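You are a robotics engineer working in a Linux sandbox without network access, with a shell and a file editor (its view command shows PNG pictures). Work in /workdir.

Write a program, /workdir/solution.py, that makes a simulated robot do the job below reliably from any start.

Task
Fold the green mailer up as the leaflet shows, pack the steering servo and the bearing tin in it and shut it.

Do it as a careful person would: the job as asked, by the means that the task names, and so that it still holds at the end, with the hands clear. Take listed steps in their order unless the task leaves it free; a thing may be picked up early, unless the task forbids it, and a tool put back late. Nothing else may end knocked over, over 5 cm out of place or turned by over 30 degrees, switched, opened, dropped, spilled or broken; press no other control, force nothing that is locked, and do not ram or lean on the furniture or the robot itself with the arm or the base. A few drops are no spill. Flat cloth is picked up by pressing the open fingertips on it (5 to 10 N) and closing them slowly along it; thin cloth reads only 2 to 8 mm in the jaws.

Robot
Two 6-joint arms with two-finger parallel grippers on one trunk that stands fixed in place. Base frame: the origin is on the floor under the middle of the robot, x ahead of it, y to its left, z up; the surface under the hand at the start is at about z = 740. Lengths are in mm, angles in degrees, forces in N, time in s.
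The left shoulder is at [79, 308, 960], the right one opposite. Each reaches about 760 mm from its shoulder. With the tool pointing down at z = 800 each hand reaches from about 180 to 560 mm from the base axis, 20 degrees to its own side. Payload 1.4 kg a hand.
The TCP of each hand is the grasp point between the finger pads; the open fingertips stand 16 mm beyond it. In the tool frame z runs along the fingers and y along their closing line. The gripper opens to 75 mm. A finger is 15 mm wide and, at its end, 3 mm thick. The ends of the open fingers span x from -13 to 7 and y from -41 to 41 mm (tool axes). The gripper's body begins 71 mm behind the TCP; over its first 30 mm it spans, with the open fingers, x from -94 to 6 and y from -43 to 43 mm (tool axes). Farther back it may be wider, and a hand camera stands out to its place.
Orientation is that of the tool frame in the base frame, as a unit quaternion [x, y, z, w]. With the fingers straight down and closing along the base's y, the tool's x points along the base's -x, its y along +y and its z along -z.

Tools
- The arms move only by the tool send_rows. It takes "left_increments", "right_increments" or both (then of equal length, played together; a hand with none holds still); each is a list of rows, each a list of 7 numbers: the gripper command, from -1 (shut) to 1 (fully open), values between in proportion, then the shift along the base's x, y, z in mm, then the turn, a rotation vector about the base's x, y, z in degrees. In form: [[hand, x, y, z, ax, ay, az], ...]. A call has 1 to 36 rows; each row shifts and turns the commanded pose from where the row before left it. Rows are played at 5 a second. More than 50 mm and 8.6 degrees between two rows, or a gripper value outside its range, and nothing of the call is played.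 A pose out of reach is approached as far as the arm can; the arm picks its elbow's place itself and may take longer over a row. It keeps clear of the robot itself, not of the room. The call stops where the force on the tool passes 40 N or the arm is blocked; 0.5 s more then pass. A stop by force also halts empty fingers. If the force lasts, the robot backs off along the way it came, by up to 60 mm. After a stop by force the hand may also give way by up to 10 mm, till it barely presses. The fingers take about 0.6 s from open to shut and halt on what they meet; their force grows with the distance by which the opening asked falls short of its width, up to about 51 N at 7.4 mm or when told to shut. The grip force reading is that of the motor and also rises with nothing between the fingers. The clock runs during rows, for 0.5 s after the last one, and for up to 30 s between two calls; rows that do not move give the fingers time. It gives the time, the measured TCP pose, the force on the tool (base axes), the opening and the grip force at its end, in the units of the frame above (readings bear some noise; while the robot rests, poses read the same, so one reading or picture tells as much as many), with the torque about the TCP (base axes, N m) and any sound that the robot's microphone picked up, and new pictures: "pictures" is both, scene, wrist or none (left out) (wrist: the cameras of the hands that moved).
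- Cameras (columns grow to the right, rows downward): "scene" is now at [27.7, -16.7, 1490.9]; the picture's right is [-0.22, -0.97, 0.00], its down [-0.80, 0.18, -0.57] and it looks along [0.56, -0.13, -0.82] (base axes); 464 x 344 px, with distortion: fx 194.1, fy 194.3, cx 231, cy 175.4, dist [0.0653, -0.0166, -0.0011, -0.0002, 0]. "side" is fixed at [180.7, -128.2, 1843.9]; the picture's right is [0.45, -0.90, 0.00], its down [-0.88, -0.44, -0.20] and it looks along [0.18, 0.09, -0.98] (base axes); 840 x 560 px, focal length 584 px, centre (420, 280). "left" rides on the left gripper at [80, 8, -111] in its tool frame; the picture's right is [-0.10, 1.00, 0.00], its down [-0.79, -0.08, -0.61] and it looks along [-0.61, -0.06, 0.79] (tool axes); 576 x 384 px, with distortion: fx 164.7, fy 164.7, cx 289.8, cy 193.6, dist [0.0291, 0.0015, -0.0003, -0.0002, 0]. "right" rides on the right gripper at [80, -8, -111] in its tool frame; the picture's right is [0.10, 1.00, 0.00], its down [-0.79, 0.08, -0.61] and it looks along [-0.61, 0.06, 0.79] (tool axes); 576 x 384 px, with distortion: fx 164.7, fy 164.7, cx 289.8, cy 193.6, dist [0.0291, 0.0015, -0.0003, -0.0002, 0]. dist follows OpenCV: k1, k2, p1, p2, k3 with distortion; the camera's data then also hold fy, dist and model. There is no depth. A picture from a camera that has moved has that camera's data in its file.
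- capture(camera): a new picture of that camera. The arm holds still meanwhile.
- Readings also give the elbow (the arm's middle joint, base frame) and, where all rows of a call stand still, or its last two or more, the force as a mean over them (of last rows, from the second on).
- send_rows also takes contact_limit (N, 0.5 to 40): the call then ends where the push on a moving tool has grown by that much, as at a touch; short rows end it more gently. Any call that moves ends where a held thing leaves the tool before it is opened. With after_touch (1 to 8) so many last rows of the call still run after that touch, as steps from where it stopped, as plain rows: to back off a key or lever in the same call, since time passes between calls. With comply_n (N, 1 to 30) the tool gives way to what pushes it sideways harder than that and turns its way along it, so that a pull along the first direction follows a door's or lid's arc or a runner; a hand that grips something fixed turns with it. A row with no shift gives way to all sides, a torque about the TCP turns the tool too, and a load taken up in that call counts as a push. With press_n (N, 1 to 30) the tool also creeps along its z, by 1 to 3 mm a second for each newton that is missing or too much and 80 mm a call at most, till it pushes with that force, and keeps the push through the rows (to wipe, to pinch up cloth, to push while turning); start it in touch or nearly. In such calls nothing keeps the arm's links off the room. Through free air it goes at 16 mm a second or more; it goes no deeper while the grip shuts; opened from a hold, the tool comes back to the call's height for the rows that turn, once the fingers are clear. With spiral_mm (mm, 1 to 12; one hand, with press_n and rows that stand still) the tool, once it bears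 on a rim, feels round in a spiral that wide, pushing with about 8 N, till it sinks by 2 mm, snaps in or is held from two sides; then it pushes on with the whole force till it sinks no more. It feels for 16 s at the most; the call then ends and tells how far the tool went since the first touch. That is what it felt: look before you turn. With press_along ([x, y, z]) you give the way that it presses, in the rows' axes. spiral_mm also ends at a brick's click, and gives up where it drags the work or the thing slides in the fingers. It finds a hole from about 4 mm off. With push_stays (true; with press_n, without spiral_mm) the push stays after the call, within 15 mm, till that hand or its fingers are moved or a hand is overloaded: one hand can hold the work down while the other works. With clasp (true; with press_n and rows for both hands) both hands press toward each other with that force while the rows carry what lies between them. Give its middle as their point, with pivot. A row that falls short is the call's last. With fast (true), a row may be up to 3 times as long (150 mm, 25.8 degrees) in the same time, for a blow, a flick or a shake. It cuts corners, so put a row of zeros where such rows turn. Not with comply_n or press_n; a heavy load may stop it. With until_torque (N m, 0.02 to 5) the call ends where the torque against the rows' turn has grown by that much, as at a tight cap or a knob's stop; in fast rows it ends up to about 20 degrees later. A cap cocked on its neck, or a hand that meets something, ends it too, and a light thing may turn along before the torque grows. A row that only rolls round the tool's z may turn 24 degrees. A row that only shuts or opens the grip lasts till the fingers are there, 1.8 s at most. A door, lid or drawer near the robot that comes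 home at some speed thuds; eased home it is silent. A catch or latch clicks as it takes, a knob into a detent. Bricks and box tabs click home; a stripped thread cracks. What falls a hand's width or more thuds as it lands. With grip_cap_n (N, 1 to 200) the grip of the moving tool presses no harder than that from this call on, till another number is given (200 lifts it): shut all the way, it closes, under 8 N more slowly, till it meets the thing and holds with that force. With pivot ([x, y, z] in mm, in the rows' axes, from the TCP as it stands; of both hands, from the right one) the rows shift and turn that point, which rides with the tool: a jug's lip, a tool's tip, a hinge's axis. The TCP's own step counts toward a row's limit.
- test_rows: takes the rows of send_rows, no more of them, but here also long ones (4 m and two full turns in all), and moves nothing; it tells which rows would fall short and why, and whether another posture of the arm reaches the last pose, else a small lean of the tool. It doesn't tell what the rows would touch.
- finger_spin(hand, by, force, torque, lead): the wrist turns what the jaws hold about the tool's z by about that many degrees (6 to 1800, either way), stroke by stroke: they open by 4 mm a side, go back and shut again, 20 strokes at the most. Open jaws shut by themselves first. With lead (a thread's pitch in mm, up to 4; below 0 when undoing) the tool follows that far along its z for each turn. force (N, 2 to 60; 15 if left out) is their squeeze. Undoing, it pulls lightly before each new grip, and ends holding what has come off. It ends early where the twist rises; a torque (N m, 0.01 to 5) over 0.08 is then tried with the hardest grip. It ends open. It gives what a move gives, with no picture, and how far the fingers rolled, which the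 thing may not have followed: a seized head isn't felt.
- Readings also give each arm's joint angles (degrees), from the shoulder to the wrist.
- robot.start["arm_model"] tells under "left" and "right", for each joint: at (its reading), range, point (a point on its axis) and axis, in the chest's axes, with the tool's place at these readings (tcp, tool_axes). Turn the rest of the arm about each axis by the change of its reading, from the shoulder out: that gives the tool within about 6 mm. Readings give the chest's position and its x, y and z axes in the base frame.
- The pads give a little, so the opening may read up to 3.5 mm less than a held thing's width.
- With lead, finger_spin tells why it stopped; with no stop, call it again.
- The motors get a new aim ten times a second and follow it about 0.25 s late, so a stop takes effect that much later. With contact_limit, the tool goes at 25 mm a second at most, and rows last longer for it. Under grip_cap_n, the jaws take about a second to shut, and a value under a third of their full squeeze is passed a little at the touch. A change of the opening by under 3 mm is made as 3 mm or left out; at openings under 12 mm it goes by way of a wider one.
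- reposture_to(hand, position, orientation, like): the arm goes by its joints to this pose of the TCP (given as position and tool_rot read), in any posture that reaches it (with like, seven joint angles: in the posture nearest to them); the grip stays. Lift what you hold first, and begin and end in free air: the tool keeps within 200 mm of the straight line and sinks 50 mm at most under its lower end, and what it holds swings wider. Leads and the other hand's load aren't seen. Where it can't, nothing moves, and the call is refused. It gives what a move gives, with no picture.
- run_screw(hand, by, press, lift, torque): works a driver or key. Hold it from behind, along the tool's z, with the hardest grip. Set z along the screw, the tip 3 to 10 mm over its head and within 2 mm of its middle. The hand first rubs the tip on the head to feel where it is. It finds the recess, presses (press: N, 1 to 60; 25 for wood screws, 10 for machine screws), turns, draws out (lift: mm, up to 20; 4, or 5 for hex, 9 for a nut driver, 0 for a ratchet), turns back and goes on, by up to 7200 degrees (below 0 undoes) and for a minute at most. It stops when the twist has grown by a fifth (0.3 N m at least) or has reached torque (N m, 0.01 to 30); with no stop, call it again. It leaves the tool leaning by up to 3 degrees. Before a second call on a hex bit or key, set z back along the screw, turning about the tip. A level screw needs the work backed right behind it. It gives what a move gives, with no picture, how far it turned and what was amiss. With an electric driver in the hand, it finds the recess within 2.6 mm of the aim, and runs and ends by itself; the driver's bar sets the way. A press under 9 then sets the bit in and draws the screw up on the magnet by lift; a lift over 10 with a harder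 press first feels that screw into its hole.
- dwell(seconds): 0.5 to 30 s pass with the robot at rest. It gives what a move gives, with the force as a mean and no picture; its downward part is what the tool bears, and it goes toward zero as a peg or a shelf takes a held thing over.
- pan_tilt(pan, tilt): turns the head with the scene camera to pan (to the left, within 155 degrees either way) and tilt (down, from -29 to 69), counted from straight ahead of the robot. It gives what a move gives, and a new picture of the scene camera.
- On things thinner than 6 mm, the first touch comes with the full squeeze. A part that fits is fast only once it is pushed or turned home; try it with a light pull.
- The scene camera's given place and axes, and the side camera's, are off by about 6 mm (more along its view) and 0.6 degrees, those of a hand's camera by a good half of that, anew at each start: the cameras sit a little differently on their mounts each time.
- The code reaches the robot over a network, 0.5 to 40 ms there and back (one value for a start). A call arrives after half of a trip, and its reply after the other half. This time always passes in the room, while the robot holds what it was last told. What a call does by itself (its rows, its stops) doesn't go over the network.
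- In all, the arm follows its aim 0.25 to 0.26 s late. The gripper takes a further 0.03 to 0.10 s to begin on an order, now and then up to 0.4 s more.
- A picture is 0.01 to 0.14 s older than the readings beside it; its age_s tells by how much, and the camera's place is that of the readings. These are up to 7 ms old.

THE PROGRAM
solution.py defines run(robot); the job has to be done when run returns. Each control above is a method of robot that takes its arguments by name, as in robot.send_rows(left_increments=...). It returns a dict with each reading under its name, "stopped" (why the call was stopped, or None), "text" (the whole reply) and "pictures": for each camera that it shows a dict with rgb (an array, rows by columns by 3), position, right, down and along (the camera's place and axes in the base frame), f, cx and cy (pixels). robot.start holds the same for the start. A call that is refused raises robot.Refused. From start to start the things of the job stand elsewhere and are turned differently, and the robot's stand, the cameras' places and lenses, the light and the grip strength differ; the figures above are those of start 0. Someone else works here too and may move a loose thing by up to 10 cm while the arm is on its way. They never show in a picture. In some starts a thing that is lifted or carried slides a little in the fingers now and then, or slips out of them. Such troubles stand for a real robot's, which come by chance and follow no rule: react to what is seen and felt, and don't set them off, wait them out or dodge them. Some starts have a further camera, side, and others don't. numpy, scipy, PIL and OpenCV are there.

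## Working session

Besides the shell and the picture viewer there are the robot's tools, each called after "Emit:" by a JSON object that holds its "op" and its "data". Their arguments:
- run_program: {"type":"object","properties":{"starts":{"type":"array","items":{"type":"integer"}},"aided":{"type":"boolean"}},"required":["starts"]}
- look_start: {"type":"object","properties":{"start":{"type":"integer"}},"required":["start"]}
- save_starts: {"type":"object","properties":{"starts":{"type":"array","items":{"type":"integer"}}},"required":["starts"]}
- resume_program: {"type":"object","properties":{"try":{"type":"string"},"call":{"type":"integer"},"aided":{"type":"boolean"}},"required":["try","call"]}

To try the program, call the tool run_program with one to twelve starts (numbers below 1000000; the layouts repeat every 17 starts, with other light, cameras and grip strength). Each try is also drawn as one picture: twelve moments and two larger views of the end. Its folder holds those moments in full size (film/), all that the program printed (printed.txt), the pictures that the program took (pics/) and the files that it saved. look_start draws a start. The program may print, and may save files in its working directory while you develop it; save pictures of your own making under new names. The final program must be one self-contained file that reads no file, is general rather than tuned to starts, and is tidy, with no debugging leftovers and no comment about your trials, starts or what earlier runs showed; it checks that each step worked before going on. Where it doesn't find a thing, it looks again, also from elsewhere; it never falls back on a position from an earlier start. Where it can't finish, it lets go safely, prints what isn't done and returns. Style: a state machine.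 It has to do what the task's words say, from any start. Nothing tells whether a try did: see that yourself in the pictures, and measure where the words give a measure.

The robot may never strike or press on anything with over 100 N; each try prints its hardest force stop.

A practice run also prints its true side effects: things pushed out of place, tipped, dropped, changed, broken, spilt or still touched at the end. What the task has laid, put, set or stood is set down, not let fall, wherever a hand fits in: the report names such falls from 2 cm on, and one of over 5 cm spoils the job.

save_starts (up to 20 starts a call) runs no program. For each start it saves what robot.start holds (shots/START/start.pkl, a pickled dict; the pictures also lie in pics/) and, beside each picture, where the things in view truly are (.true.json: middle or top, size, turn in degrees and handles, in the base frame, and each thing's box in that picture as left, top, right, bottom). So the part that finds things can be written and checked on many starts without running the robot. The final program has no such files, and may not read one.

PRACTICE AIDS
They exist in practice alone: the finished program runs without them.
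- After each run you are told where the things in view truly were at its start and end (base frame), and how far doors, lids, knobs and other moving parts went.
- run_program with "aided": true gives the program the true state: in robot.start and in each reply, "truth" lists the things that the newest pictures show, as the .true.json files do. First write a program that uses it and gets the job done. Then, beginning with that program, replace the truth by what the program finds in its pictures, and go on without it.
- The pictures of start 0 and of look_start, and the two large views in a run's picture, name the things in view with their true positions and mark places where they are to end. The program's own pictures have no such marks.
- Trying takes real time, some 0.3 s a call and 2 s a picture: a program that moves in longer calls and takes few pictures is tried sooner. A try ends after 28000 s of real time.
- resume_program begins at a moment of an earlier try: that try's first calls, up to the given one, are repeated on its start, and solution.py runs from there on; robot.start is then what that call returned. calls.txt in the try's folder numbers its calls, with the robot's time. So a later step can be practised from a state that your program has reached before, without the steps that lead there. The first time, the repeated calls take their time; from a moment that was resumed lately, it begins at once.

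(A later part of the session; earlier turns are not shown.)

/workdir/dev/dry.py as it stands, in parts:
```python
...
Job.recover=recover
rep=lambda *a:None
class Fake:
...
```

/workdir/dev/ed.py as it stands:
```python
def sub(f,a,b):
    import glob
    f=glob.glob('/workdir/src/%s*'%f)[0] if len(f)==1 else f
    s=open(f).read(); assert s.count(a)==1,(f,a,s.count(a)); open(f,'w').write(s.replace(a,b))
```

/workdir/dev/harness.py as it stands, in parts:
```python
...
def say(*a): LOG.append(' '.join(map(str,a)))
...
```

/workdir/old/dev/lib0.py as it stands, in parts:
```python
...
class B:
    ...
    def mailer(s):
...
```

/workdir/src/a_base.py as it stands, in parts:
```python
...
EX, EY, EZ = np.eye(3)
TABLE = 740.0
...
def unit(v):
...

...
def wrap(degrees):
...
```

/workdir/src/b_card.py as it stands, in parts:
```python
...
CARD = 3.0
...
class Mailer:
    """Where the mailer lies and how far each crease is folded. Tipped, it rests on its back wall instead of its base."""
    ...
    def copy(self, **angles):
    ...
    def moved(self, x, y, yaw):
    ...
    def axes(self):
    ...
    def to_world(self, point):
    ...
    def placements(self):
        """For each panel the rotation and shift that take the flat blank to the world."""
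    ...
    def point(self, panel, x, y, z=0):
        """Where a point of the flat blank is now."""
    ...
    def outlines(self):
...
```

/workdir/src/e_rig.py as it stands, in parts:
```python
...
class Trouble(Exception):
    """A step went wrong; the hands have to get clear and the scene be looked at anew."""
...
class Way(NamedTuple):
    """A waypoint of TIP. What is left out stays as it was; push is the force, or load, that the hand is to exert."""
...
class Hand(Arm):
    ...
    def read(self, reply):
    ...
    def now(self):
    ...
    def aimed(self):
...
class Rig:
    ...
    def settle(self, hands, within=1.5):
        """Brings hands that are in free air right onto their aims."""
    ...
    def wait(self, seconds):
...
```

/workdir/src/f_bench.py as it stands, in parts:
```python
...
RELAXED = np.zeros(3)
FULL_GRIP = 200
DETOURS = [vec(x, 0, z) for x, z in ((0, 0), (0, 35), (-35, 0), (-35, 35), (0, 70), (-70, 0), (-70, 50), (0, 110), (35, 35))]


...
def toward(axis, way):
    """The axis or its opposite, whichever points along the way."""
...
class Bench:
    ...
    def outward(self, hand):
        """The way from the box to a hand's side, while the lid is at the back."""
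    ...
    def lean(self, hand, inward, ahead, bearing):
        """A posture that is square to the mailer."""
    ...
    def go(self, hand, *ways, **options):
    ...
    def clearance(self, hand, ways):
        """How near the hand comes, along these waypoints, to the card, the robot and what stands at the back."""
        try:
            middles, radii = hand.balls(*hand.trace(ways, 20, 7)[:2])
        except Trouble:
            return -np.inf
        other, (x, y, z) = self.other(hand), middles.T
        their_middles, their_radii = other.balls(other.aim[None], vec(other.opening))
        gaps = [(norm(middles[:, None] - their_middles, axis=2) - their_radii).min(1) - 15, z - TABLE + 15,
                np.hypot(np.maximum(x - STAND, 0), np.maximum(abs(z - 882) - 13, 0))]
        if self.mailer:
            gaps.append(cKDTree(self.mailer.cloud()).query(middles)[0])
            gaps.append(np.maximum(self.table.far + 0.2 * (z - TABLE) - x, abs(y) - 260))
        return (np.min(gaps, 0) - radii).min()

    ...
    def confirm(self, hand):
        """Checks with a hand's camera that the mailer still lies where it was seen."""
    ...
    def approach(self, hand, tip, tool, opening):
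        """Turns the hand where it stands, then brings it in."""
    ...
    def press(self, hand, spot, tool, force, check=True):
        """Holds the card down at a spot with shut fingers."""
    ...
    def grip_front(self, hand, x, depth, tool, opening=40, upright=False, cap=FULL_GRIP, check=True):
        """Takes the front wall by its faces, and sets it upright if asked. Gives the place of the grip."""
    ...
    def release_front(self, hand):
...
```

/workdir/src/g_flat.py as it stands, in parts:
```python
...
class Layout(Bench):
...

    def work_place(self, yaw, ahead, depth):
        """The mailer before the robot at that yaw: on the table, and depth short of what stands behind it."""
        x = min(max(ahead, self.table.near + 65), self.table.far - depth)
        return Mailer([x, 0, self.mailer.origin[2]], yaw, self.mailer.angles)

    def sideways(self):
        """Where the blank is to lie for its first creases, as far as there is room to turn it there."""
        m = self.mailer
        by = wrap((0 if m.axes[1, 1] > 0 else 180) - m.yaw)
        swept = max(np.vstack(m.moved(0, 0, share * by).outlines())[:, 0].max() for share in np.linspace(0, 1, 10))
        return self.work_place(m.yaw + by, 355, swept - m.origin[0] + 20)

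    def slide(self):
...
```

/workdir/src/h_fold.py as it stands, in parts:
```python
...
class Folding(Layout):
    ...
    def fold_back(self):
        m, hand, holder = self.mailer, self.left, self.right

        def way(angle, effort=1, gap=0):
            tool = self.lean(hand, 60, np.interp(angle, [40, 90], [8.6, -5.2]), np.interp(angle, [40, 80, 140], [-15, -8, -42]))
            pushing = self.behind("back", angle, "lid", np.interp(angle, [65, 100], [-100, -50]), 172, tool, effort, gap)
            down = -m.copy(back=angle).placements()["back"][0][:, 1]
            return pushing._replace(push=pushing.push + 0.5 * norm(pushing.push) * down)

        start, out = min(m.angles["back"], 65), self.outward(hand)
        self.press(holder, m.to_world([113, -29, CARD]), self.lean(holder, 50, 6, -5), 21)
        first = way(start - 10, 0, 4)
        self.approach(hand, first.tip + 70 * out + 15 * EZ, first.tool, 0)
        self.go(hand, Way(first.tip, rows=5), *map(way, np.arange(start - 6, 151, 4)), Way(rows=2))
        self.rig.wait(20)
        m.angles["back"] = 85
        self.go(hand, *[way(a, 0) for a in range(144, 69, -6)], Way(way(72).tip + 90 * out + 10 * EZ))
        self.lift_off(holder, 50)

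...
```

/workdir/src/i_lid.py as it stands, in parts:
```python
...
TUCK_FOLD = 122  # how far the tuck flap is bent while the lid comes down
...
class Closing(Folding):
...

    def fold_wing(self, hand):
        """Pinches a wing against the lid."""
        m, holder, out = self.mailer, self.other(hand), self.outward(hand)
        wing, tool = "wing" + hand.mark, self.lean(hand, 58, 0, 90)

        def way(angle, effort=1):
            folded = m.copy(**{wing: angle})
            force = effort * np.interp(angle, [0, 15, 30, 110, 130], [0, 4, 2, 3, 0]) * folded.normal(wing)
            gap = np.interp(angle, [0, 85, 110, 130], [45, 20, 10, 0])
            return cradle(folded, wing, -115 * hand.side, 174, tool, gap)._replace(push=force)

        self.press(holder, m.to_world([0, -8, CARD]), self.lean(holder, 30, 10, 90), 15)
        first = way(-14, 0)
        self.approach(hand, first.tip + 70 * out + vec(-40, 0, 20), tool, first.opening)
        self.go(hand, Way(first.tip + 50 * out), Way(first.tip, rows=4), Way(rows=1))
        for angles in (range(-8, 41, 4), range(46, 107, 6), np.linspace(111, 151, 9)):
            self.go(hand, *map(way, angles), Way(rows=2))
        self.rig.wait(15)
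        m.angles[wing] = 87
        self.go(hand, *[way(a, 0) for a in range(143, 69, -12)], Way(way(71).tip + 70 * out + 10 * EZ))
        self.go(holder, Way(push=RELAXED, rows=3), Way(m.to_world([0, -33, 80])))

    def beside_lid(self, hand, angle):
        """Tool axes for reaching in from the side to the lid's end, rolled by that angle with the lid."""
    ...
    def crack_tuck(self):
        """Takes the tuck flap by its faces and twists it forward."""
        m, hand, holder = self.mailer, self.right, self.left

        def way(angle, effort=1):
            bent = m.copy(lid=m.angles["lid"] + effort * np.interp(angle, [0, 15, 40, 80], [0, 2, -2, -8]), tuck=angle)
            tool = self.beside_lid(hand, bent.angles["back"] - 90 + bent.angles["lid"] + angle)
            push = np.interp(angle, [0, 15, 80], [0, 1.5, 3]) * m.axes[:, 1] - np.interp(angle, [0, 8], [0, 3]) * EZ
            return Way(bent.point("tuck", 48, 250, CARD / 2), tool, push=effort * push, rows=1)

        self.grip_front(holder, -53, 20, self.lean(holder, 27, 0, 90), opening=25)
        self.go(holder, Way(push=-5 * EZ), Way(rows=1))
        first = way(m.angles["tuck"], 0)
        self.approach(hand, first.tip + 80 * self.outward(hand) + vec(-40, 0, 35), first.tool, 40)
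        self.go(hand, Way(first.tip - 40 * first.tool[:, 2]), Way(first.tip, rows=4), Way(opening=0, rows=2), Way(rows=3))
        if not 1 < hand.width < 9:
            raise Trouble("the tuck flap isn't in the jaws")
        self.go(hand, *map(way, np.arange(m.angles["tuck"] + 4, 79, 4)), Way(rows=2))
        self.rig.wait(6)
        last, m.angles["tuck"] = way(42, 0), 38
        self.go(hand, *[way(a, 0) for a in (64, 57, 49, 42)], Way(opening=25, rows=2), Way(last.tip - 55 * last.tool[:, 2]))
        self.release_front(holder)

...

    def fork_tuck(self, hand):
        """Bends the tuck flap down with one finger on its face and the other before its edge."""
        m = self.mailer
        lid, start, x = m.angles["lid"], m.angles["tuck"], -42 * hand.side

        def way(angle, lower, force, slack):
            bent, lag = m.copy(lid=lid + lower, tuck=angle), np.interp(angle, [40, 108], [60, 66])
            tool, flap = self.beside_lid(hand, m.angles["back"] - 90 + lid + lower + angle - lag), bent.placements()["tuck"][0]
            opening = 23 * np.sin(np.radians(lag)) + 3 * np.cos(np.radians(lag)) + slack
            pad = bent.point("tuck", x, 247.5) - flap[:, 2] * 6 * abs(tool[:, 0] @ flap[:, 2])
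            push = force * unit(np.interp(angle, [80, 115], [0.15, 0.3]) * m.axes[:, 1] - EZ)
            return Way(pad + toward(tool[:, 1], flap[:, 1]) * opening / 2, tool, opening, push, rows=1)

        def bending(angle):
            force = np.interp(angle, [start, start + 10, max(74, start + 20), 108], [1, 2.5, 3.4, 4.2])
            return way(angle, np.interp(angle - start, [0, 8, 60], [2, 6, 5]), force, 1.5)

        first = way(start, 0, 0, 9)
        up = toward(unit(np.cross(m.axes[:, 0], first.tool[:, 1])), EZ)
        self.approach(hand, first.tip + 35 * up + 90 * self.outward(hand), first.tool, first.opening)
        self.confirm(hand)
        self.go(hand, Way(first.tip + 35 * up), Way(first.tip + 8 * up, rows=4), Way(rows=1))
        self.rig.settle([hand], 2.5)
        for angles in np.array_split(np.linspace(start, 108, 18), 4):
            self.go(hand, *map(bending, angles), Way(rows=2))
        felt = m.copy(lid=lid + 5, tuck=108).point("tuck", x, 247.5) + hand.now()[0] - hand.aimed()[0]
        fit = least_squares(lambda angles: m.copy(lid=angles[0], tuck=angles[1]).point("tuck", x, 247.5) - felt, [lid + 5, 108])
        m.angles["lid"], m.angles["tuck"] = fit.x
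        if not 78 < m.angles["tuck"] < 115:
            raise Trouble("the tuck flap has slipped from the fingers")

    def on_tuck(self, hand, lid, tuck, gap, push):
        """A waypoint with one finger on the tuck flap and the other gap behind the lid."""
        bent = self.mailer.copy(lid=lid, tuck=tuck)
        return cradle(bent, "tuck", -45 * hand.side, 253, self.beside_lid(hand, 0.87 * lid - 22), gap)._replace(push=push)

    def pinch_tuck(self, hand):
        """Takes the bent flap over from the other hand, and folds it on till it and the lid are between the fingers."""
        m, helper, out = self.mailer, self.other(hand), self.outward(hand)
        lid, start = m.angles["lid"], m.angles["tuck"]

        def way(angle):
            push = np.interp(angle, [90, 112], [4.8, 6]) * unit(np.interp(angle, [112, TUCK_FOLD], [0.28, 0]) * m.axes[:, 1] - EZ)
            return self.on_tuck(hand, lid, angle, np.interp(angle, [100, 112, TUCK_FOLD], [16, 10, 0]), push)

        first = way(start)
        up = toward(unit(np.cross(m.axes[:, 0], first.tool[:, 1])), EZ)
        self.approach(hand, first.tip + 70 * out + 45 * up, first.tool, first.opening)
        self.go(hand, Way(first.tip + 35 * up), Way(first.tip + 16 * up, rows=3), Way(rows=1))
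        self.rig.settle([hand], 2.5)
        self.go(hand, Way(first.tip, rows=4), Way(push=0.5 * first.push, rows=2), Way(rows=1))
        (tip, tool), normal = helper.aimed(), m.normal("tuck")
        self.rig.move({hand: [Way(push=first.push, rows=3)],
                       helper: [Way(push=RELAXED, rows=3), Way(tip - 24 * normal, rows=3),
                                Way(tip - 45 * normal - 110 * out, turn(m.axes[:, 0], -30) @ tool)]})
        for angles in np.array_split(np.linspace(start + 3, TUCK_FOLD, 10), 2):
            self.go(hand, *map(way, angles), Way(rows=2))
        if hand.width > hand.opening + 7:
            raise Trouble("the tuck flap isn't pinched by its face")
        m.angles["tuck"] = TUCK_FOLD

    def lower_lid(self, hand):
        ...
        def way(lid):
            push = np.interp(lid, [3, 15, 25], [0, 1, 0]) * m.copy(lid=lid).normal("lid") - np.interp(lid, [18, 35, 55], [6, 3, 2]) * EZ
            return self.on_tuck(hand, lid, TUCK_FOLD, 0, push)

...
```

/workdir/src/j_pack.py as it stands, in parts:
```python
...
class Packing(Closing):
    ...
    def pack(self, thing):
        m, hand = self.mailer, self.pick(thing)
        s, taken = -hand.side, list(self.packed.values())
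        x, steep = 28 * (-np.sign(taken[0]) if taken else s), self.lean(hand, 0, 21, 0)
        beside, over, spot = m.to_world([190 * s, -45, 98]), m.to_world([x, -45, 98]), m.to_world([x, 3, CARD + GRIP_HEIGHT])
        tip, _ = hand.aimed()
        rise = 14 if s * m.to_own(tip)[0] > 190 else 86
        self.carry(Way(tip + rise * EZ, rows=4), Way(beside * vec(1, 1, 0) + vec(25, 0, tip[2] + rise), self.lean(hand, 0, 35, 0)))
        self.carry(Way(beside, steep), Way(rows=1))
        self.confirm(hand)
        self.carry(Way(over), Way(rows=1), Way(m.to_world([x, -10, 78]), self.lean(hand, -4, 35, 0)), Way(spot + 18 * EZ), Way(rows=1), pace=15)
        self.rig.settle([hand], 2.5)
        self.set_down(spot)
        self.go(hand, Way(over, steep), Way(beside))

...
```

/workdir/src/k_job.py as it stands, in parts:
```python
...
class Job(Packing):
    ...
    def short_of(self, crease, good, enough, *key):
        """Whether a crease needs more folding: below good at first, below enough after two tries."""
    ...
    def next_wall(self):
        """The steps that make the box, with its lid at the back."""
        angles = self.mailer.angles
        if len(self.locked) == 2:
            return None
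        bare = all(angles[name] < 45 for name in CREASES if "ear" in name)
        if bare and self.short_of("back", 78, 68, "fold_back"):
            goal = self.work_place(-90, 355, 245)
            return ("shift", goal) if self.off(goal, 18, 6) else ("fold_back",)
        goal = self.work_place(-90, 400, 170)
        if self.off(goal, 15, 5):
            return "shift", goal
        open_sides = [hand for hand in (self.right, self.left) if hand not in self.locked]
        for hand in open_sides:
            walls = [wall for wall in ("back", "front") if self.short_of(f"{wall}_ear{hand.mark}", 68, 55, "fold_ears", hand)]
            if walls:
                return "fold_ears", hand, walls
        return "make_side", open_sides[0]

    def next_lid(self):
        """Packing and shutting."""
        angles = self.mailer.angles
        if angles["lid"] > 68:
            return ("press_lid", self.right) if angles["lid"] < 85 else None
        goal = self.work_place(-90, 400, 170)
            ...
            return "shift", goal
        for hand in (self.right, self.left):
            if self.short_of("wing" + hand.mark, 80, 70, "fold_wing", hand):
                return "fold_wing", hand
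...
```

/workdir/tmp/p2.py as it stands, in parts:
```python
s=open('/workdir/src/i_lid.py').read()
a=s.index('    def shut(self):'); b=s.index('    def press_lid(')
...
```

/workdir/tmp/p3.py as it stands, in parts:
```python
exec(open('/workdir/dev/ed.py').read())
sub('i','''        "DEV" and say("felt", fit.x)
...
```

```bash
cd /workdir
cat > tmp/p4.py <<'E'
exec(open('/workdir/dev/ed.py').read())
sub('g','''        """The mailer before the robot at that yaw: on the table, and depth short of what stands behind it."""
        x = min(max(ahead, self.table.near + 65), self.table.far - depth)
        return Mailer([x, 0, self.mailer.origin[2]], yaw, self.mailer.angles)
''','''        """The mailer before the robot at that yaw: on the table, with room to turn there and depth free behind its middle."""
        m = self.mailer
        swept = np.vstack([np.vstack(m.moved(0, 0, by).outlines()) for by in np.linspace(0, wrap(yaw - m.yaw), 10)]) - m.origin
        depth = max(depth, (swept[:, 0] - LEAFLET_SLOPE * swept[:, 2]).max() + 20)
        return Mailer([min(max(ahead, self.table.near + 65), self.table.far - depth), 0, m.origin[2]], yaw, m.angles)
''')
sub('g','def work_place(self, yaw, ahead, depth):','def work_place(self, yaw, ahead, depth=170):')
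sub('g','''        """Where the blank is to lie for its first creases, as far as there is room to turn it there."""
        m = self.mailer
        by = wrap((0 if m.axes[1, 1] > 0 else 180) - m.yaw)
        swept = max(np.vstack(m.moved(0, 0, share * by).outlines())[:, 0].max() for share in np.linspace(0, 1, 10))
        return self.work_place(m.yaw + by, 355, swept - m.origin[0] + 20)
''','''        """Where the blank is to lie for its first creases."""
        m = self.mailer
        return self.work_place(m.yaw + wrap((0 if m.axes[1, 1] > 0 else 180) - m.yaw), 355)
''')
sub('f','self.table.far + 0.2 * (z - TABLE)','self.table.far + LEAFLET_SLOPE * (z - TABLE)')
sub('f','FULL_GRIP = 200\n','FULL_GRIP = 200\nLEAFLET_SLOPE = 0.2  # it stands at the back of the table and leans away\n')
sub('k','self.work_place(-90, 355, 245)','self.work_place(-90, 362)')
s=open('/workdir/src/k_job.py').read().replace('self.work_place(-90, 400, 170)','self.work_place(-90, 400)'); open('/workdir/src/k_job.py','w').write(s)
sub('h','self.lean(holder, 50, 6, -5), 21)','self.lean(holder, 52, 3, -2), 21)')
sub('k','self.short_of("wing" + hand.mark, 80, 70,','self.short_of("wing" + hand.mark, 84, 78,')
sub('j','s), self.lean(hand, 0, 21, 0)','s), self.lean(hand, 0, 21, 0)')
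sub('j','self.lean(hand, -4, 35, 0)','self.lean(hand, -7 * np.sign(x * s), 35, 0)')
sub('j','x, steep = 28 *','x, steep = 27 *')
sub('i','''        self.press(holder, m.to_world([0, -8, CARD]), self.lean(holder, 30, 10, 90), 15)
        first = way(-14, 0)
''','''        if self.packed:
            self.hold_front(holder)
        else:
            self.press(holder, m.to_world([0, -8, CARD]), self.lean(holder, 30, 10, 90), 15)
        start = min(m.angles[wing], 60) if m.angles[wing] > 20 else 0
        first = way(start - 14, 0)
''')
sub('i','''        for angles in (range(-8, 41, 4), range(46, 107, 6), np.linspace(111, 151, 9)):
            self.go(hand, *map(way, angles), Way(rows=2))
        self.rig.wait(15)
        m.angles[wing] = 87
        self.go(hand, *[way(a, 0) for a in range(143, 69, -12)], Way(way(71).tip + 70 * out + 10 * EZ))
        self.go(holder, Way(push=RELAXED, rows=3), Way(m.to_world([0, -33, 80])))
''','''        for angles in (np.linspace(start - 8, start + 40, 13), np.linspace(start + 46, 106, 11), np.linspace(111, 161, 10)):
            self.go(hand, *map(way, angles), Way(rows=2))
        self.rig.wait(18)
        m.angles[wing] = 91
        self.go(hand, *[way(a, 0) for a in range(147, 74, -12)], Way(way(75).tip + 70 * out + 10 * EZ))
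        if self.packed:
            self.release_front(holder)
        else:
            self.go(holder, Way(push=RELAXED, rows=3), Way(m.to_world([0, -33, 80])))
''')
sub('i','''    def fold_wing(self, hand):
''','''    def hold_front(self, hand):
        self.grip_front(hand, -53 * hand.side, 20, self.lean(hand, 27, 0, 90), opening=25)
        self.go(hand, Way(push=-5 * EZ), Way(rows=1))

    def fold_wing(self, hand):
''')
sub('i','''        self.grip_front(holder, -53, 20, self.lean(holder, 27, 0, 90), opening=25)
        self.go(holder, Way(push=-5 * EZ), Way(rows=1))
        first = way(m.angles["tuck"], 0)''','''        self.hold_front(holder)
        first = way(m.angles["tuck"], 0)''')
s=open('/workdir/src/i_lid.py').read()
a=s.index('    def fork_tuck(self'); b=s.index('    def on_tuck(')
s=s[:a]+'''    def fork_tuck(self, hand):
        """Bends the tuck flap down with one finger on its face and the other before its edge."""
        m, lag = self.mailer, 59  # the fingers stand at that angle to the flap
        lid, start, x = m.angles["lid"], m.angles["tuck"], -42 * hand.side

        def way(angle, lower, force, slack):
            bent = m.copy(lid=lid + lower, tuck=angle)
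            tool, flap = self.beside_lid(hand, m.angles["back"] - 90 + lid + lower + angle - lag), bent.placements()["tuck"][0]
            opening = 23 * np.sin(np.radians(lag)) + 3 * np.cos(np.radians(lag)) + slack
            pad = bent.point("tuck", x, 247.5) - flap[:, 2] * 6 * abs(tool[:, 0] @ flap[:, 2])
            push = force * unit(np.interp(angle, [80, 115], [0.15, 0.3]) * m.axes[:, 1] - EZ)
            return Way(pad + toward(tool[:, 1], flap[:, 1]) * opening / 2, tool, opening, push, rows=1)

        def bending(angle, extra):
            force = np.interp(angle - start, [0, 10, 30, 45], [1, 2.7, 4.1, 4.8])
            return way(angle, np.interp(angle - start, [0, 8, 60], [2, 6, 5]), force + extra, 1.5)

        def felt(angle):
            spot = m.copy(lid=lid + 5, tuck=angle).point("tuck", x, 247.5) + hand.now()[0] - hand.aimed()[0]
            return least_squares(lambda a: m.copy(lid=a[0], tuck=a[1]).point("tuck", x, 247.5) - spot, [lid + 5, angle]).x

        first = way(start, 0, 0, 9)
        up = toward(unit(np.cross(m.axes[:, 0], first.tool[:, 1])), EZ)
        self.approach(hand, first.tip + 35 * up + 90 * self.outward(hand), first.tool, first.opening)
        self.confirm(hand)
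        self.go(hand, Way(first.tip + 35 * up), Way(first.tip + 8 * up, rows=4), Way(rows=1))
        self.rig.settle([hand], 2.5)
        extra = 0
        for angles in [*np.array_split(np.linspace(start, 104, 18), 6), [104], [104]]:
            self.go(hand, *[bending(angle, extra) for angle in angles], Way(rows=2))
            state = felt(angles[-1])
            "DEV" and say("felt %.0f" % angles[-1], state, "%.1f" % extra)
            extra = np.clip(extra + 0.05 * (lid + 5 + angles[-1] - state.sum()), -1, 2.5)
            if state[1] > 96:
                break
        m.angles["lid"], m.angles["tuck"] = state
        if not 88 < m.angles["tuck"] < 122:
            raise Trouble("the tuck flap hasn't followed the fingers")

'''+s[b:]
open('/workdir/src/i_lid.py','w').write(s)
sub('i','"tuck", -45 * hand.side, 253','"tuck", -37 * hand.side, 253')
sub('i','np.interp(angle, [90, 112], [4.8, 6])','np.interp(angle, [90, 110, TUCK_FOLD], [4.8, 5.3, 4.8])')
sub('i','np.interp(lid, [18, 35, 55], [6, 3, 2])','np.interp(lid, [18, 35, 55], [5.3, 3, 2])')
sub('i','np.linspace(start + 3, TUCK_FOLD, 10), 2)','np.linspace(min(start + 3, TUCK_FOLD), TUCK_FOLD, 10), 2)')
E
python3 tmp/p4.py; sed -i 's/^rep=lambda/say=rep=lambda/' dev/dry.py; export OMP_NUM_THREADS=1; python3 dev/dry.py "[5]" | cut -c1-250 | grep "^5\|fold_back\|shut\|pack\|fold_wing\|shift\|Error\|line\|rror"
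```

```text
5 learn clear clear slide spin slide crack_front fold_front crack_back raise_back shift fold_back shift fold_ears fold_ears make_side make_side fold_wing fold_wing pack pack crack_tuck shut done
  fold_back:109 L.wingL 0@4/35#5; L.lid 1@23/35#5
  fold_back:112 L.lid 1@5/17#5; L.wingL 0@5/17#5
  fold_wing>press:141 L.front 6@4/6#5; R.front 6@4/6#5
  fold_wing:40 R.wingR 10@5/7#5; L.wingL 10@5/7#5
  fold_wing:42 R.lid 0@4/12#5; R.tuck 0@3/12#5; R.wingR 0@6/12#5; L.lid 0@4/12#5; L.tuck 0@3/12#5; L.wingL 0@6/12#5
  fold_wing:45 R.lid 0@0/10#5; R.tuck 0@0/10#5; R.wingR 1@0/10#5; L.lid 0@0/10#5; L.tuck 0@0/10#5; L.wingL 1@0/10#5
  pack>set_down:69 R.wingR 9@0/4#5
  pack>set_down:70 R.wingR 8@1/4#5
  shut>pinch_tuck:148 L.lid 6@4/7#5; L.tuck 10@4/7#5
  shut>lower_lid:162 L.lid 6@0/10#5; L.tuck 8@3/6#5; L.front 8@3/6#5
{'clear': (474, 380), 'raise_back': (380, 350), 'fold_ears': (291, 289), 'make_side': (346, 470), 'pack': (480, 381)}
   route shift>grip_front>approach ['5R -13>32(0, 70)']
   route fold_back>approach ['5L 12>12']
   route fold_wing>press>approach ['5R -8>28(-70, 0)']
```

```bash
cd /workdir && wc -l src/* && cat src/i_lid.py
```

```text
   62 src/a_base.py
  134 src/b_card.py
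  124 src/c_arm.py
  326 src/d_sight.py
  235 src/e_rig.py
  190 src/f_bench.py
  133 src/g_flat.py
  227 src/h_fold.py
  184 src/i_lid.py
  107 src/j_pack.py
  134 src/k_job.py
    2 src/z_run.py
 1858 total
# ------------------------------------------------------------------ steps: the lid

TUCK_FOLD = 122  # how far the tuck flap is bent while the lid comes down


def cradle(mailer, flap, x, y, tool, gap):
    """A waypoint with one finger on the outer face of a flap of the lid and the other gap behind the lid."""
    normal, lid = mailer.normal(flap), mailer.normal("lid")
    across = toward(tool[:, 1], -lid)
    pad = mailer.point(flap, x, y) - normal * (6 * abs(tool[:, 0] @ normal) + max(0, -3 * across @ normal))
    opening = min(60, ((pad - mailer.point("lid", 0, 113)) @ lid + gap + 6 * abs(tool[:, 0] @ lid)) / -(across @ lid))
    return Way(pad + across * opening / 2, tool, opening, rows=1)


class Closing(Folding):
    """The wings, the tuck flap and the lid."""

    def hold_front(self, hand):
        self.grip_front(hand, -53 * hand.side, 20, self.lean(hand, 27, 0, 90), opening=25)
        self.go(hand, Way(push=-5 * EZ), Way(rows=1))

    def fold_wing(self, hand):
        """Pinches a wing against the lid."""
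        m, holder, out = self.mailer, self.other(hand), self.outward(hand)
        wing, tool = "wing" + hand.mark, self.lean(hand, 58, 0, 90)

        def way(angle, effort=1):
            folded = m.copy(**{wing: angle})
            force = effort * np.interp(angle, [0, 15, 30, 110, 130], [0, 4, 2, 3, 0]) * folded.normal(wing)
            gap = np.interp(angle, [0, 85, 110, 130], [45, 20, 10, 0])
            return cradle(folded, wing, -115 * hand.side, 174, tool, gap)._replace(push=force)

        if self.packed:
            self.hold_front(holder)
        else:
            self.press(holder, m.to_world([0, -8, CARD]), self.lean(holder, 30, 10, 90), 15)
        start = min(m.angles[wing], 60) if m.angles[wing] > 20 else 0
        first = way(start - 14, 0)
        self.approach(hand, first.tip + 70 * out + vec(-40, 0, 20), tool, first.opening)
        self.go(hand, Way(first.tip + 50 * out), Way(first.tip, rows=4), Way(rows=1))
        for angles in (np.linspace(start - 8, start + 40, 13), np.linspace(start + 46, 106, 11), np.linspace(111, 161, 10)):
            self.go(hand, *map(way, angles), Way(rows=2))
        self.rig.wait(18)
        m.angles[wing] = 91
        self.go(hand, *[way(a, 0) for a in range(147, 74, -12)], Way(way(75).tip + 70 * out + 10 * EZ))
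        if self.packed:
            self.release_front(holder)
        else:
            self.go(holder, Way(push=RELAXED, rows=3), Way(m.to_world([0, -33, 80])))

    def beside_lid(self, hand, angle):
        """Tool axes for reaching in from the side to the lid's end, rolled by that angle with the lid."""
        return turn(self.mailer.axes[:, 0], angle) @ self.lean(hand, 53, 0, 90)

    def crack_tuck(self):
        """Takes the tuck flap by its faces and twists it forward."""
        m, hand, holder = self.mailer, self.right, self.left

        def way(angle, effort=1):
            bent = m.copy(lid=m.angles["lid"] + effort * np.interp(angle, [0, 15, 40, 80], [0, 2, -2, -8]), tuck=angle)
            tool = self.beside_lid(hand, bent.angles["back"] - 90 + bent.angles["lid"] + angle)
            push = np.interp(angle, [0, 15, 80], [0, 1.5, 3]) * m.axes[:, 1] - np.interp(angle, [0, 8], [0, 3]) * EZ
            return Way(bent.point("tuck", 48, 250, CARD / 2), tool, push=effort * push, rows=1)

        self.hold_front(holder)
        first = way(m.angles["tuck"], 0)
        self.approach(hand, first.tip + 80 * self.outward(hand) + vec(-40, 0, 35), first.tool, 40)
        self.go(hand, Way(first.tip - 40 * first.tool[:, 2]), Way(first.tip, rows=4), Way(opening=0, rows=2), Way(rows=3))
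        if not 1 < hand.width < 9:
            raise Trouble("the tuck flap isn't in the jaws")
        self.go(hand, *map(way, np.arange(m.angles["tuck"] + 4, 79, 4)), Way(rows=2))
        self.rig.wait(6)
        last, m.angles["tuck"] = way(42, 0), 38
        self.go(hand, *[way(a, 0) for a in (64, 57, 49, 42)], Way(opening=25, rows=2), Way(last.tip - 55 * last.tool[:, 2]))
        self.release_front(holder)

    def shut(self):
        """One hand bends the tuck flap in, the other takes it over and lowers the lid, the first presses it home."""
        self.fork_tuck(self.right)
        self.pinch_tuck(self.left)
        self.lower_lid(self.left)
        self.press_lid(self.right, self.left)

    def fork_tuck(self, hand):
        """Bends the tuck flap down with one finger on its face and the other before its edge."""
        m, lag = self.mailer, 59  # the fingers stand at that angle to the flap
        lid, start, x = m.angles["lid"], m.angles["tuck"], -42 * hand.side

        def way(angle, lower, force, slack):
            bent = m.copy(lid=lid + lower, tuck=angle)
            tool, flap = self.beside_lid(hand, m.angles["back"] - 90 + lid + lower + angle - lag), bent.placements()["tuck"][0]
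            opening = 23 * np.sin(np.radians(lag)) + 3 * np.cos(np.radians(lag)) + slack
            pad = bent.point("tuck", x, 247.5) - flap[:, 2] * 6 * abs(tool[:, 0] @ flap[:, 2])
            push = force * unit(np.interp(angle, [80, 115], [0.15, 0.3]) * m.axes[:, 1] - EZ)
            return Way(pad + toward(tool[:, 1], flap[:, 1]) * opening / 2, tool, opening, push, rows=1)

        def bending(angle, extra):
            force = np.interp(angle - start, [0, 10, 30, 45], [1, 2.7, 4.1, 4.8])
            return way(angle, np.interp(angle - start, [0, 8, 60], [2, 6, 5]), force + extra, 1.5)

        def felt(angle):
            spot = m.copy(lid=lid + 5, tuck=angle).point("tuck", x, 247.5) + hand.now()[0] - hand.aimed()[0]
            return least_squares(lambda a: m.copy(lid=a[0], tuck=a[1]).point("tuck", x, 247.5) - spot, [lid + 5, angle]).x

        first = way(start, 0, 0, 9)
        up = toward(unit(np.cross(m.axes[:, 0], first.tool[:, 1])), EZ)
        self.approach(hand, first.tip + 35 * up + 90 * self.outward(hand), first.tool, first.opening)
        self.confirm(hand)
        self.go(hand, Way(first.tip + 35 * up), Way(first.tip + 8 * up, rows=4), Way(rows=1))
        self.rig.settle([hand], 2.5)
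        extra = 0
        for angles in [*np.array_split(np.linspace(start, 104, 18), 6), [104], [104]]:
            self.go(hand, *[bending(angle, extra) for angle in angles], Way(rows=2))
            state = felt(angles[-1])
            "DEV" and say("felt %.0f" % angles[-1], state, "%.1f" % extra)
            extra = np.clip(extra + 0.05 * (lid + 5 + angles[-1] - state.sum()), -1, 2.5)
            if state[1] > 96:
                break
        m.angles["lid"], m.angles["tuck"] = state
        if not 88 < m.angles["tuck"] < 122:
            raise Trouble("the tuck flap hasn't followed the fingers")

    def on_tuck(self, hand, lid, tuck, gap, push):
        """A waypoint with one finger on the tuck flap and the other gap behind the lid."""
        bent = self.mailer.copy(lid=lid, tuck=tuck)
        return cradle(bent, "tuck", -37 * hand.side, 253, self.beside_lid(hand, 0.87 * lid - 22), gap)._replace(push=push)

    def pinch_tuck(self, hand):
        """Takes the bent flap over from the other hand, and folds it on till it and the lid are between the fingers."""
        m, helper, out = self.mailer, self.other(hand), self.outward(hand)
        lid, start = m.angles["lid"], m.angles["tuck"]

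        def way(angle):
            push = np.interp(angle, [90, 110, TUCK_FOLD], [4.8, 5.3, 4.8]) * unit(np.interp(angle, [112, TUCK_FOLD], [0.28, 0]) * m.axes[:, 1] - EZ)
            return self.on_tuck(hand, lid, angle, np.interp(angle, [100, 112, TUCK_FOLD], [16, 10, 0]), push)

        first = way(start)
        up = toward(unit(np.cross(m.axes[:, 0], first.tool[:, 1])), EZ)
        self.approach(hand, first.tip + 70 * out + 45 * up, first.tool, first.opening)
        self.go(hand, Way(first.tip + 35 * up), Way(first.tip + 16 * up, rows=3), Way(rows=1))
        self.rig.settle([hand], 2.5)
        self.go(hand, Way(first.tip, rows=4), Way(push=0.5 * first.push, rows=2), Way(rows=1))
        (tip, tool), normal = helper.aimed(), m.normal("tuck")
        self.rig.move({hand: [Way(push=first.push, rows=3)],
                       helper: [Way(push=RELAXED, rows=3), Way(tip - 24 * normal, rows=3),
                                Way(tip - 45 * normal - 110 * out, turn(m.axes[:, 0], -30) @ tool)]})
        for angles in np.array_split(np.linspace(min(start + 3, TUCK_FOLD), TUCK_FOLD, 10), 2):
            self.go(hand, *map(way, angles), Way(rows=2))
        if hand.width > hand.opening + 7:
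            raise Trouble("the tuck flap isn't pinched by its face")
        m.angles["tuck"] = TUCK_FOLD

    def lower_lid(self, hand):
        """Carries the pinched flap and lid down till the flap is in the box."""
        m = self.mailer

        def way(lid):
            push = np.interp(lid, [3, 15, 25], [0, 1, 0]) * m.copy(lid=lid).normal("lid") - np.interp(lid, [18, 35, 55], [5.3, 3, 2]) * EZ
            return self.on_tuck(hand, lid, TUCK_FOLD, 0, push)

        for angles in (np.linspace(m.angles["lid"] + 3, 30, 8), np.linspace(34, 54, 6), np.linspace(57, 68, 4)):
            self.go(hand, *map(way, angles), Way(rows=2))
        m.angles["lid"] = 68

    def press_lid(self, hand, carrier=None):
        """Presses the lid down flat; a hand that carries it lets go once it is held."""
        m, tool, start = self.mailer, self.lean(hand, 50, 0, 90), self.mailer.angles["lid"]

        def way(angle, effort):
            return self.behind("lid", angle, "lid", -35 * hand.side, 180, tool, effort)

        first = way(start - 8, 0)
        self.go(hand, Way(first.tip + 60 * self.outward(hand) + 50 * EZ, tool, 0), Way(first.tip, rows=4), way(start - 4, 1), way(start, 1), Way(rows=1))
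        if carrier:
            (tip, axes), out = carrier.aimed(), self.outward(carrier)
            self.go(carrier, Way(opening=carrier.opening + 12, push=RELAXED, rows=3),
                    Way(tip + 45 * out - 10 * axes[:, 2], opening=carrier.opening + 16, rows=5),
                    Way(tip + 110 * out - 10 * axes[:, 2] + 20 * EZ, turn(m.axes[:, 0], -15) @ axes))
        self.go(hand, *[way(a, 2) for a in np.linspace(start + 2, 90, 8)], Way(push=-10 * EZ), Way(rows=2))
        self.rig.wait(15)
        m.angles.update(lid=90, tuck=90)
        self.lift_off(hand, 60)
```

```bash
cd /workdir && cat src/k_job.py src/z_run.py && cat dev/mk.py
```

```text
# ------------------------------------------------------------------ the state machine

class Job(Packing):
    """Each state is a method with its arguments. INSPECT picks the next step from what it sees;
    a step leads back to INSPECT, or to RECOVER if it meets with trouble."""

    TRIES = {"learn": 4, "slide": 10, "spin": 5, "crack_front": 8, "shift": 10, "seek": 8, "inspect": 150, "recover": 25}

    def __init__(self, robot):
        super().__init__(robot)
        self.state, self.tries = ("learn",), Counter()

    def run(self):
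        while self.state[0] not in ("done", "give_up"):
            self.state = self.step(*self.state)
        self.finish()

    def step(self, name, *arguments):
        key = (name, *[a for a in arguments if isinstance(a, (Hand, Thing))])
        self.tries[key] += 1
        if self.tries[key] > self.TRIES.get(name, 4):
            return "give_up", name
        try:
            return getattr(self, name)(*arguments) or ("inspect",)
        except (Trouble, self.rig.robot.Refused) as trouble:
            print(f"{name}: {trouble}")
            return ("recover",)

    def let_go(self):
        """Sets down what is held, opens the jaws and gets the hands clear."""
        if self.held:
            self.put_back()
        self.rig.move({hand: [Way(push=RELAXED), Way(opening=min(hand.width + 14, 75) if hand.width > 1 else 0, rows=3)]
                       for hand in self.hands}, grip_cap_n=FULL_GRIP)
        self.park(*self.hands)

    def finish(self):
        for _ in range(4):
            try:
                self.let_go()
                break
            except (Trouble, self.rig.robot.Refused) as trouble:
                print(f"letting go: {trouble}")
        if self.state[0] == "done":
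            print("The mailer is folded, packed and shut.")
            return
        undone = ["folding the box"] * (len(self.locked) < 2)
        undone += [f"packing the {thing.name}" for thing in self.things if thing not in self.packed]
        print(f"Gave up at the step {self.state[1]}. Not done: {', '.join(undone + ['shutting the lid'])}.")

    def recover(self):
        """Lets go and finds the mailer again from afar."""
        self.upset = True
        self.let_go()
        if self.table is None:
            return ("learn",)
        self.mailer = search_place(self.mailer, [self.rig.survey()])
        return ("inspect",)

    def inspect(self):
        scene = self.observe(*self.hands)
        for thing in self.things:
            if thing not in self.packed and self.in_box(thing) and thing.spot(scene, self.mailer.origin, 75, 2, 0.2) and self.in_box(thing):
                self.packed[thing] = self.mailer.to_own(thing.place)[0]
        if self.mailer.tipped:
            return ("raise_back",) if abs(self.mailer.axes[1, 1]) > 0.8 else ("set_upright",)
        return self.next_flat() or self.next_wall() or self.next_lid() or ("done",)

    def off(self, goal, distance, angle):
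        return norm(goal.origin - self.mailer.origin) > distance or abs(wrap(goal.yaw - self.mailer.yaw)) > angle

    def short_of(self, crease, good, enough, *key):
        """Whether a crease needs more folding: below good at first, below enough after two tries."""
        return self.mailer.angles[crease] < (good if self.tries[key] < 2 else enough)

    def next_flat(self):
        """The steps for which the mailer lies sideways."""
        angles = self.mailer.angles
        if angles["back"] > 22:
            return None
        for thing in self.things:
            if thing.place is None:
                return "seek", thing
            if abs(thing.place[1]) < 405:
                return "clear", thing
        goal = self.sideways()
        if angles["front"] < 45 and self.off(goal, 20, 180):
            return ("slide",)
        if angles["front"] < 45 and self.off(goal, np.inf, 7):
            return ("spin",)
        if angles["front"] < 6:
            return ("crack_front",)
        if self.short_of("front", 78, 70, "fold_front"):
            return ("fold_front",)
        if angles["back"] > 5:
            return ("raise_back",)
        return ("shift", goal) if self.off(goal, 30, 10) else ("crack_back",)

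    def next_wall(self):
        """The steps that make the box, with its lid at the back."""
        angles = self.mailer.angles
        if len(self.locked) == 2:
            return None
        bare = all(angles[name] < 45 for name in CREASES if "ear" in name)
        if bare and self.short_of("back", 78, 68, "fold_back"):
            goal = self.work_place(-90, 362)
            return ("shift", goal) if self.off(goal, 18, 6) else ("fold_back",)
        goal = self.work_place(-90, 400)
        if self.off(goal, 15, 5):
            return "shift", goal
        open_sides = [hand for hand in (self.right, self.left) if hand not in self.locked]
        for hand in open_sides:
            walls = [wall for wall in ("back", "front") if self.short_of(f"{wall}_ear{hand.mark}", 68, 55, "fold_ears", hand)]
            if walls:
                return "fold_ears", hand, walls
        return "make_side", open_sides[0]

    def next_lid(self):
        """Packing and shutting."""
        angles = self.mailer.angles
        if angles["lid"] > 68:
            return ("press_lid", self.right) if angles["lid"] < 85 else None
        goal = self.work_place(-90, 400)
        if self.off(goal, 20, 6) and angles["lid"] < 15:
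            return "shift", goal
        for hand in (self.right, self.left):
            if self.short_of("wing" + hand.mark, 84, 78, "fold_wing", hand):
                return "fold_wing", hand
        for thing in self.things:
            if thing not in self.packed:
                return "seek" if thing.place is None else "pack", thing
        return ("crack_tuck",) if angles["tuck"] < 28 else ("shut",)


def run(robot):
    Job(robot).run()
"""mk.py [-r run.start:call ...] [-x 'python code' | -f file] | final : builds solution.py"""
import sys,glob,pickle,base64,re
a=sys.argv[1:]; files=sorted(glob.glob('/workdir/src/*.py'))
if a==['final']: open('/workdir/solution.py','w').write(''.join(open(f).read() for f in files)); sys.exit()
res={}; post=''
for x in a:
    m=re.fullmatch(r'(\d+)\.(\d+):(\d+)',x)
    if m:
        d='/workdir/runs/%03d_start%s'%(int(m[1]),m[2]); f=sorted(glob.glob(d+'/ck_%04d_*'%int(m[3])))[0]
        L=pickle.load(open(d+'/log.pkl','rb')); l=[l['r'] for l in L if l['n']<=int(m[3]) and 'left_position' in l['r']][-1]
        res[(l['time'],*l['left_position'],*l['right_position'])]=base64.b64encode(pickle.load(open(f,'rb')))
if '-f' in a: post+=open(a[a.index('-f')+1]).read()
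if '-x' in a: post+=a[a.index('-x')+1]+'\n'
open('/workdir/solution.py','w').write(''.join(open(f).read() for f in files if 'z_run' not in f)+'RES=%r\n'%res+open('/workdir/dev/harness.py').read()+post)
```

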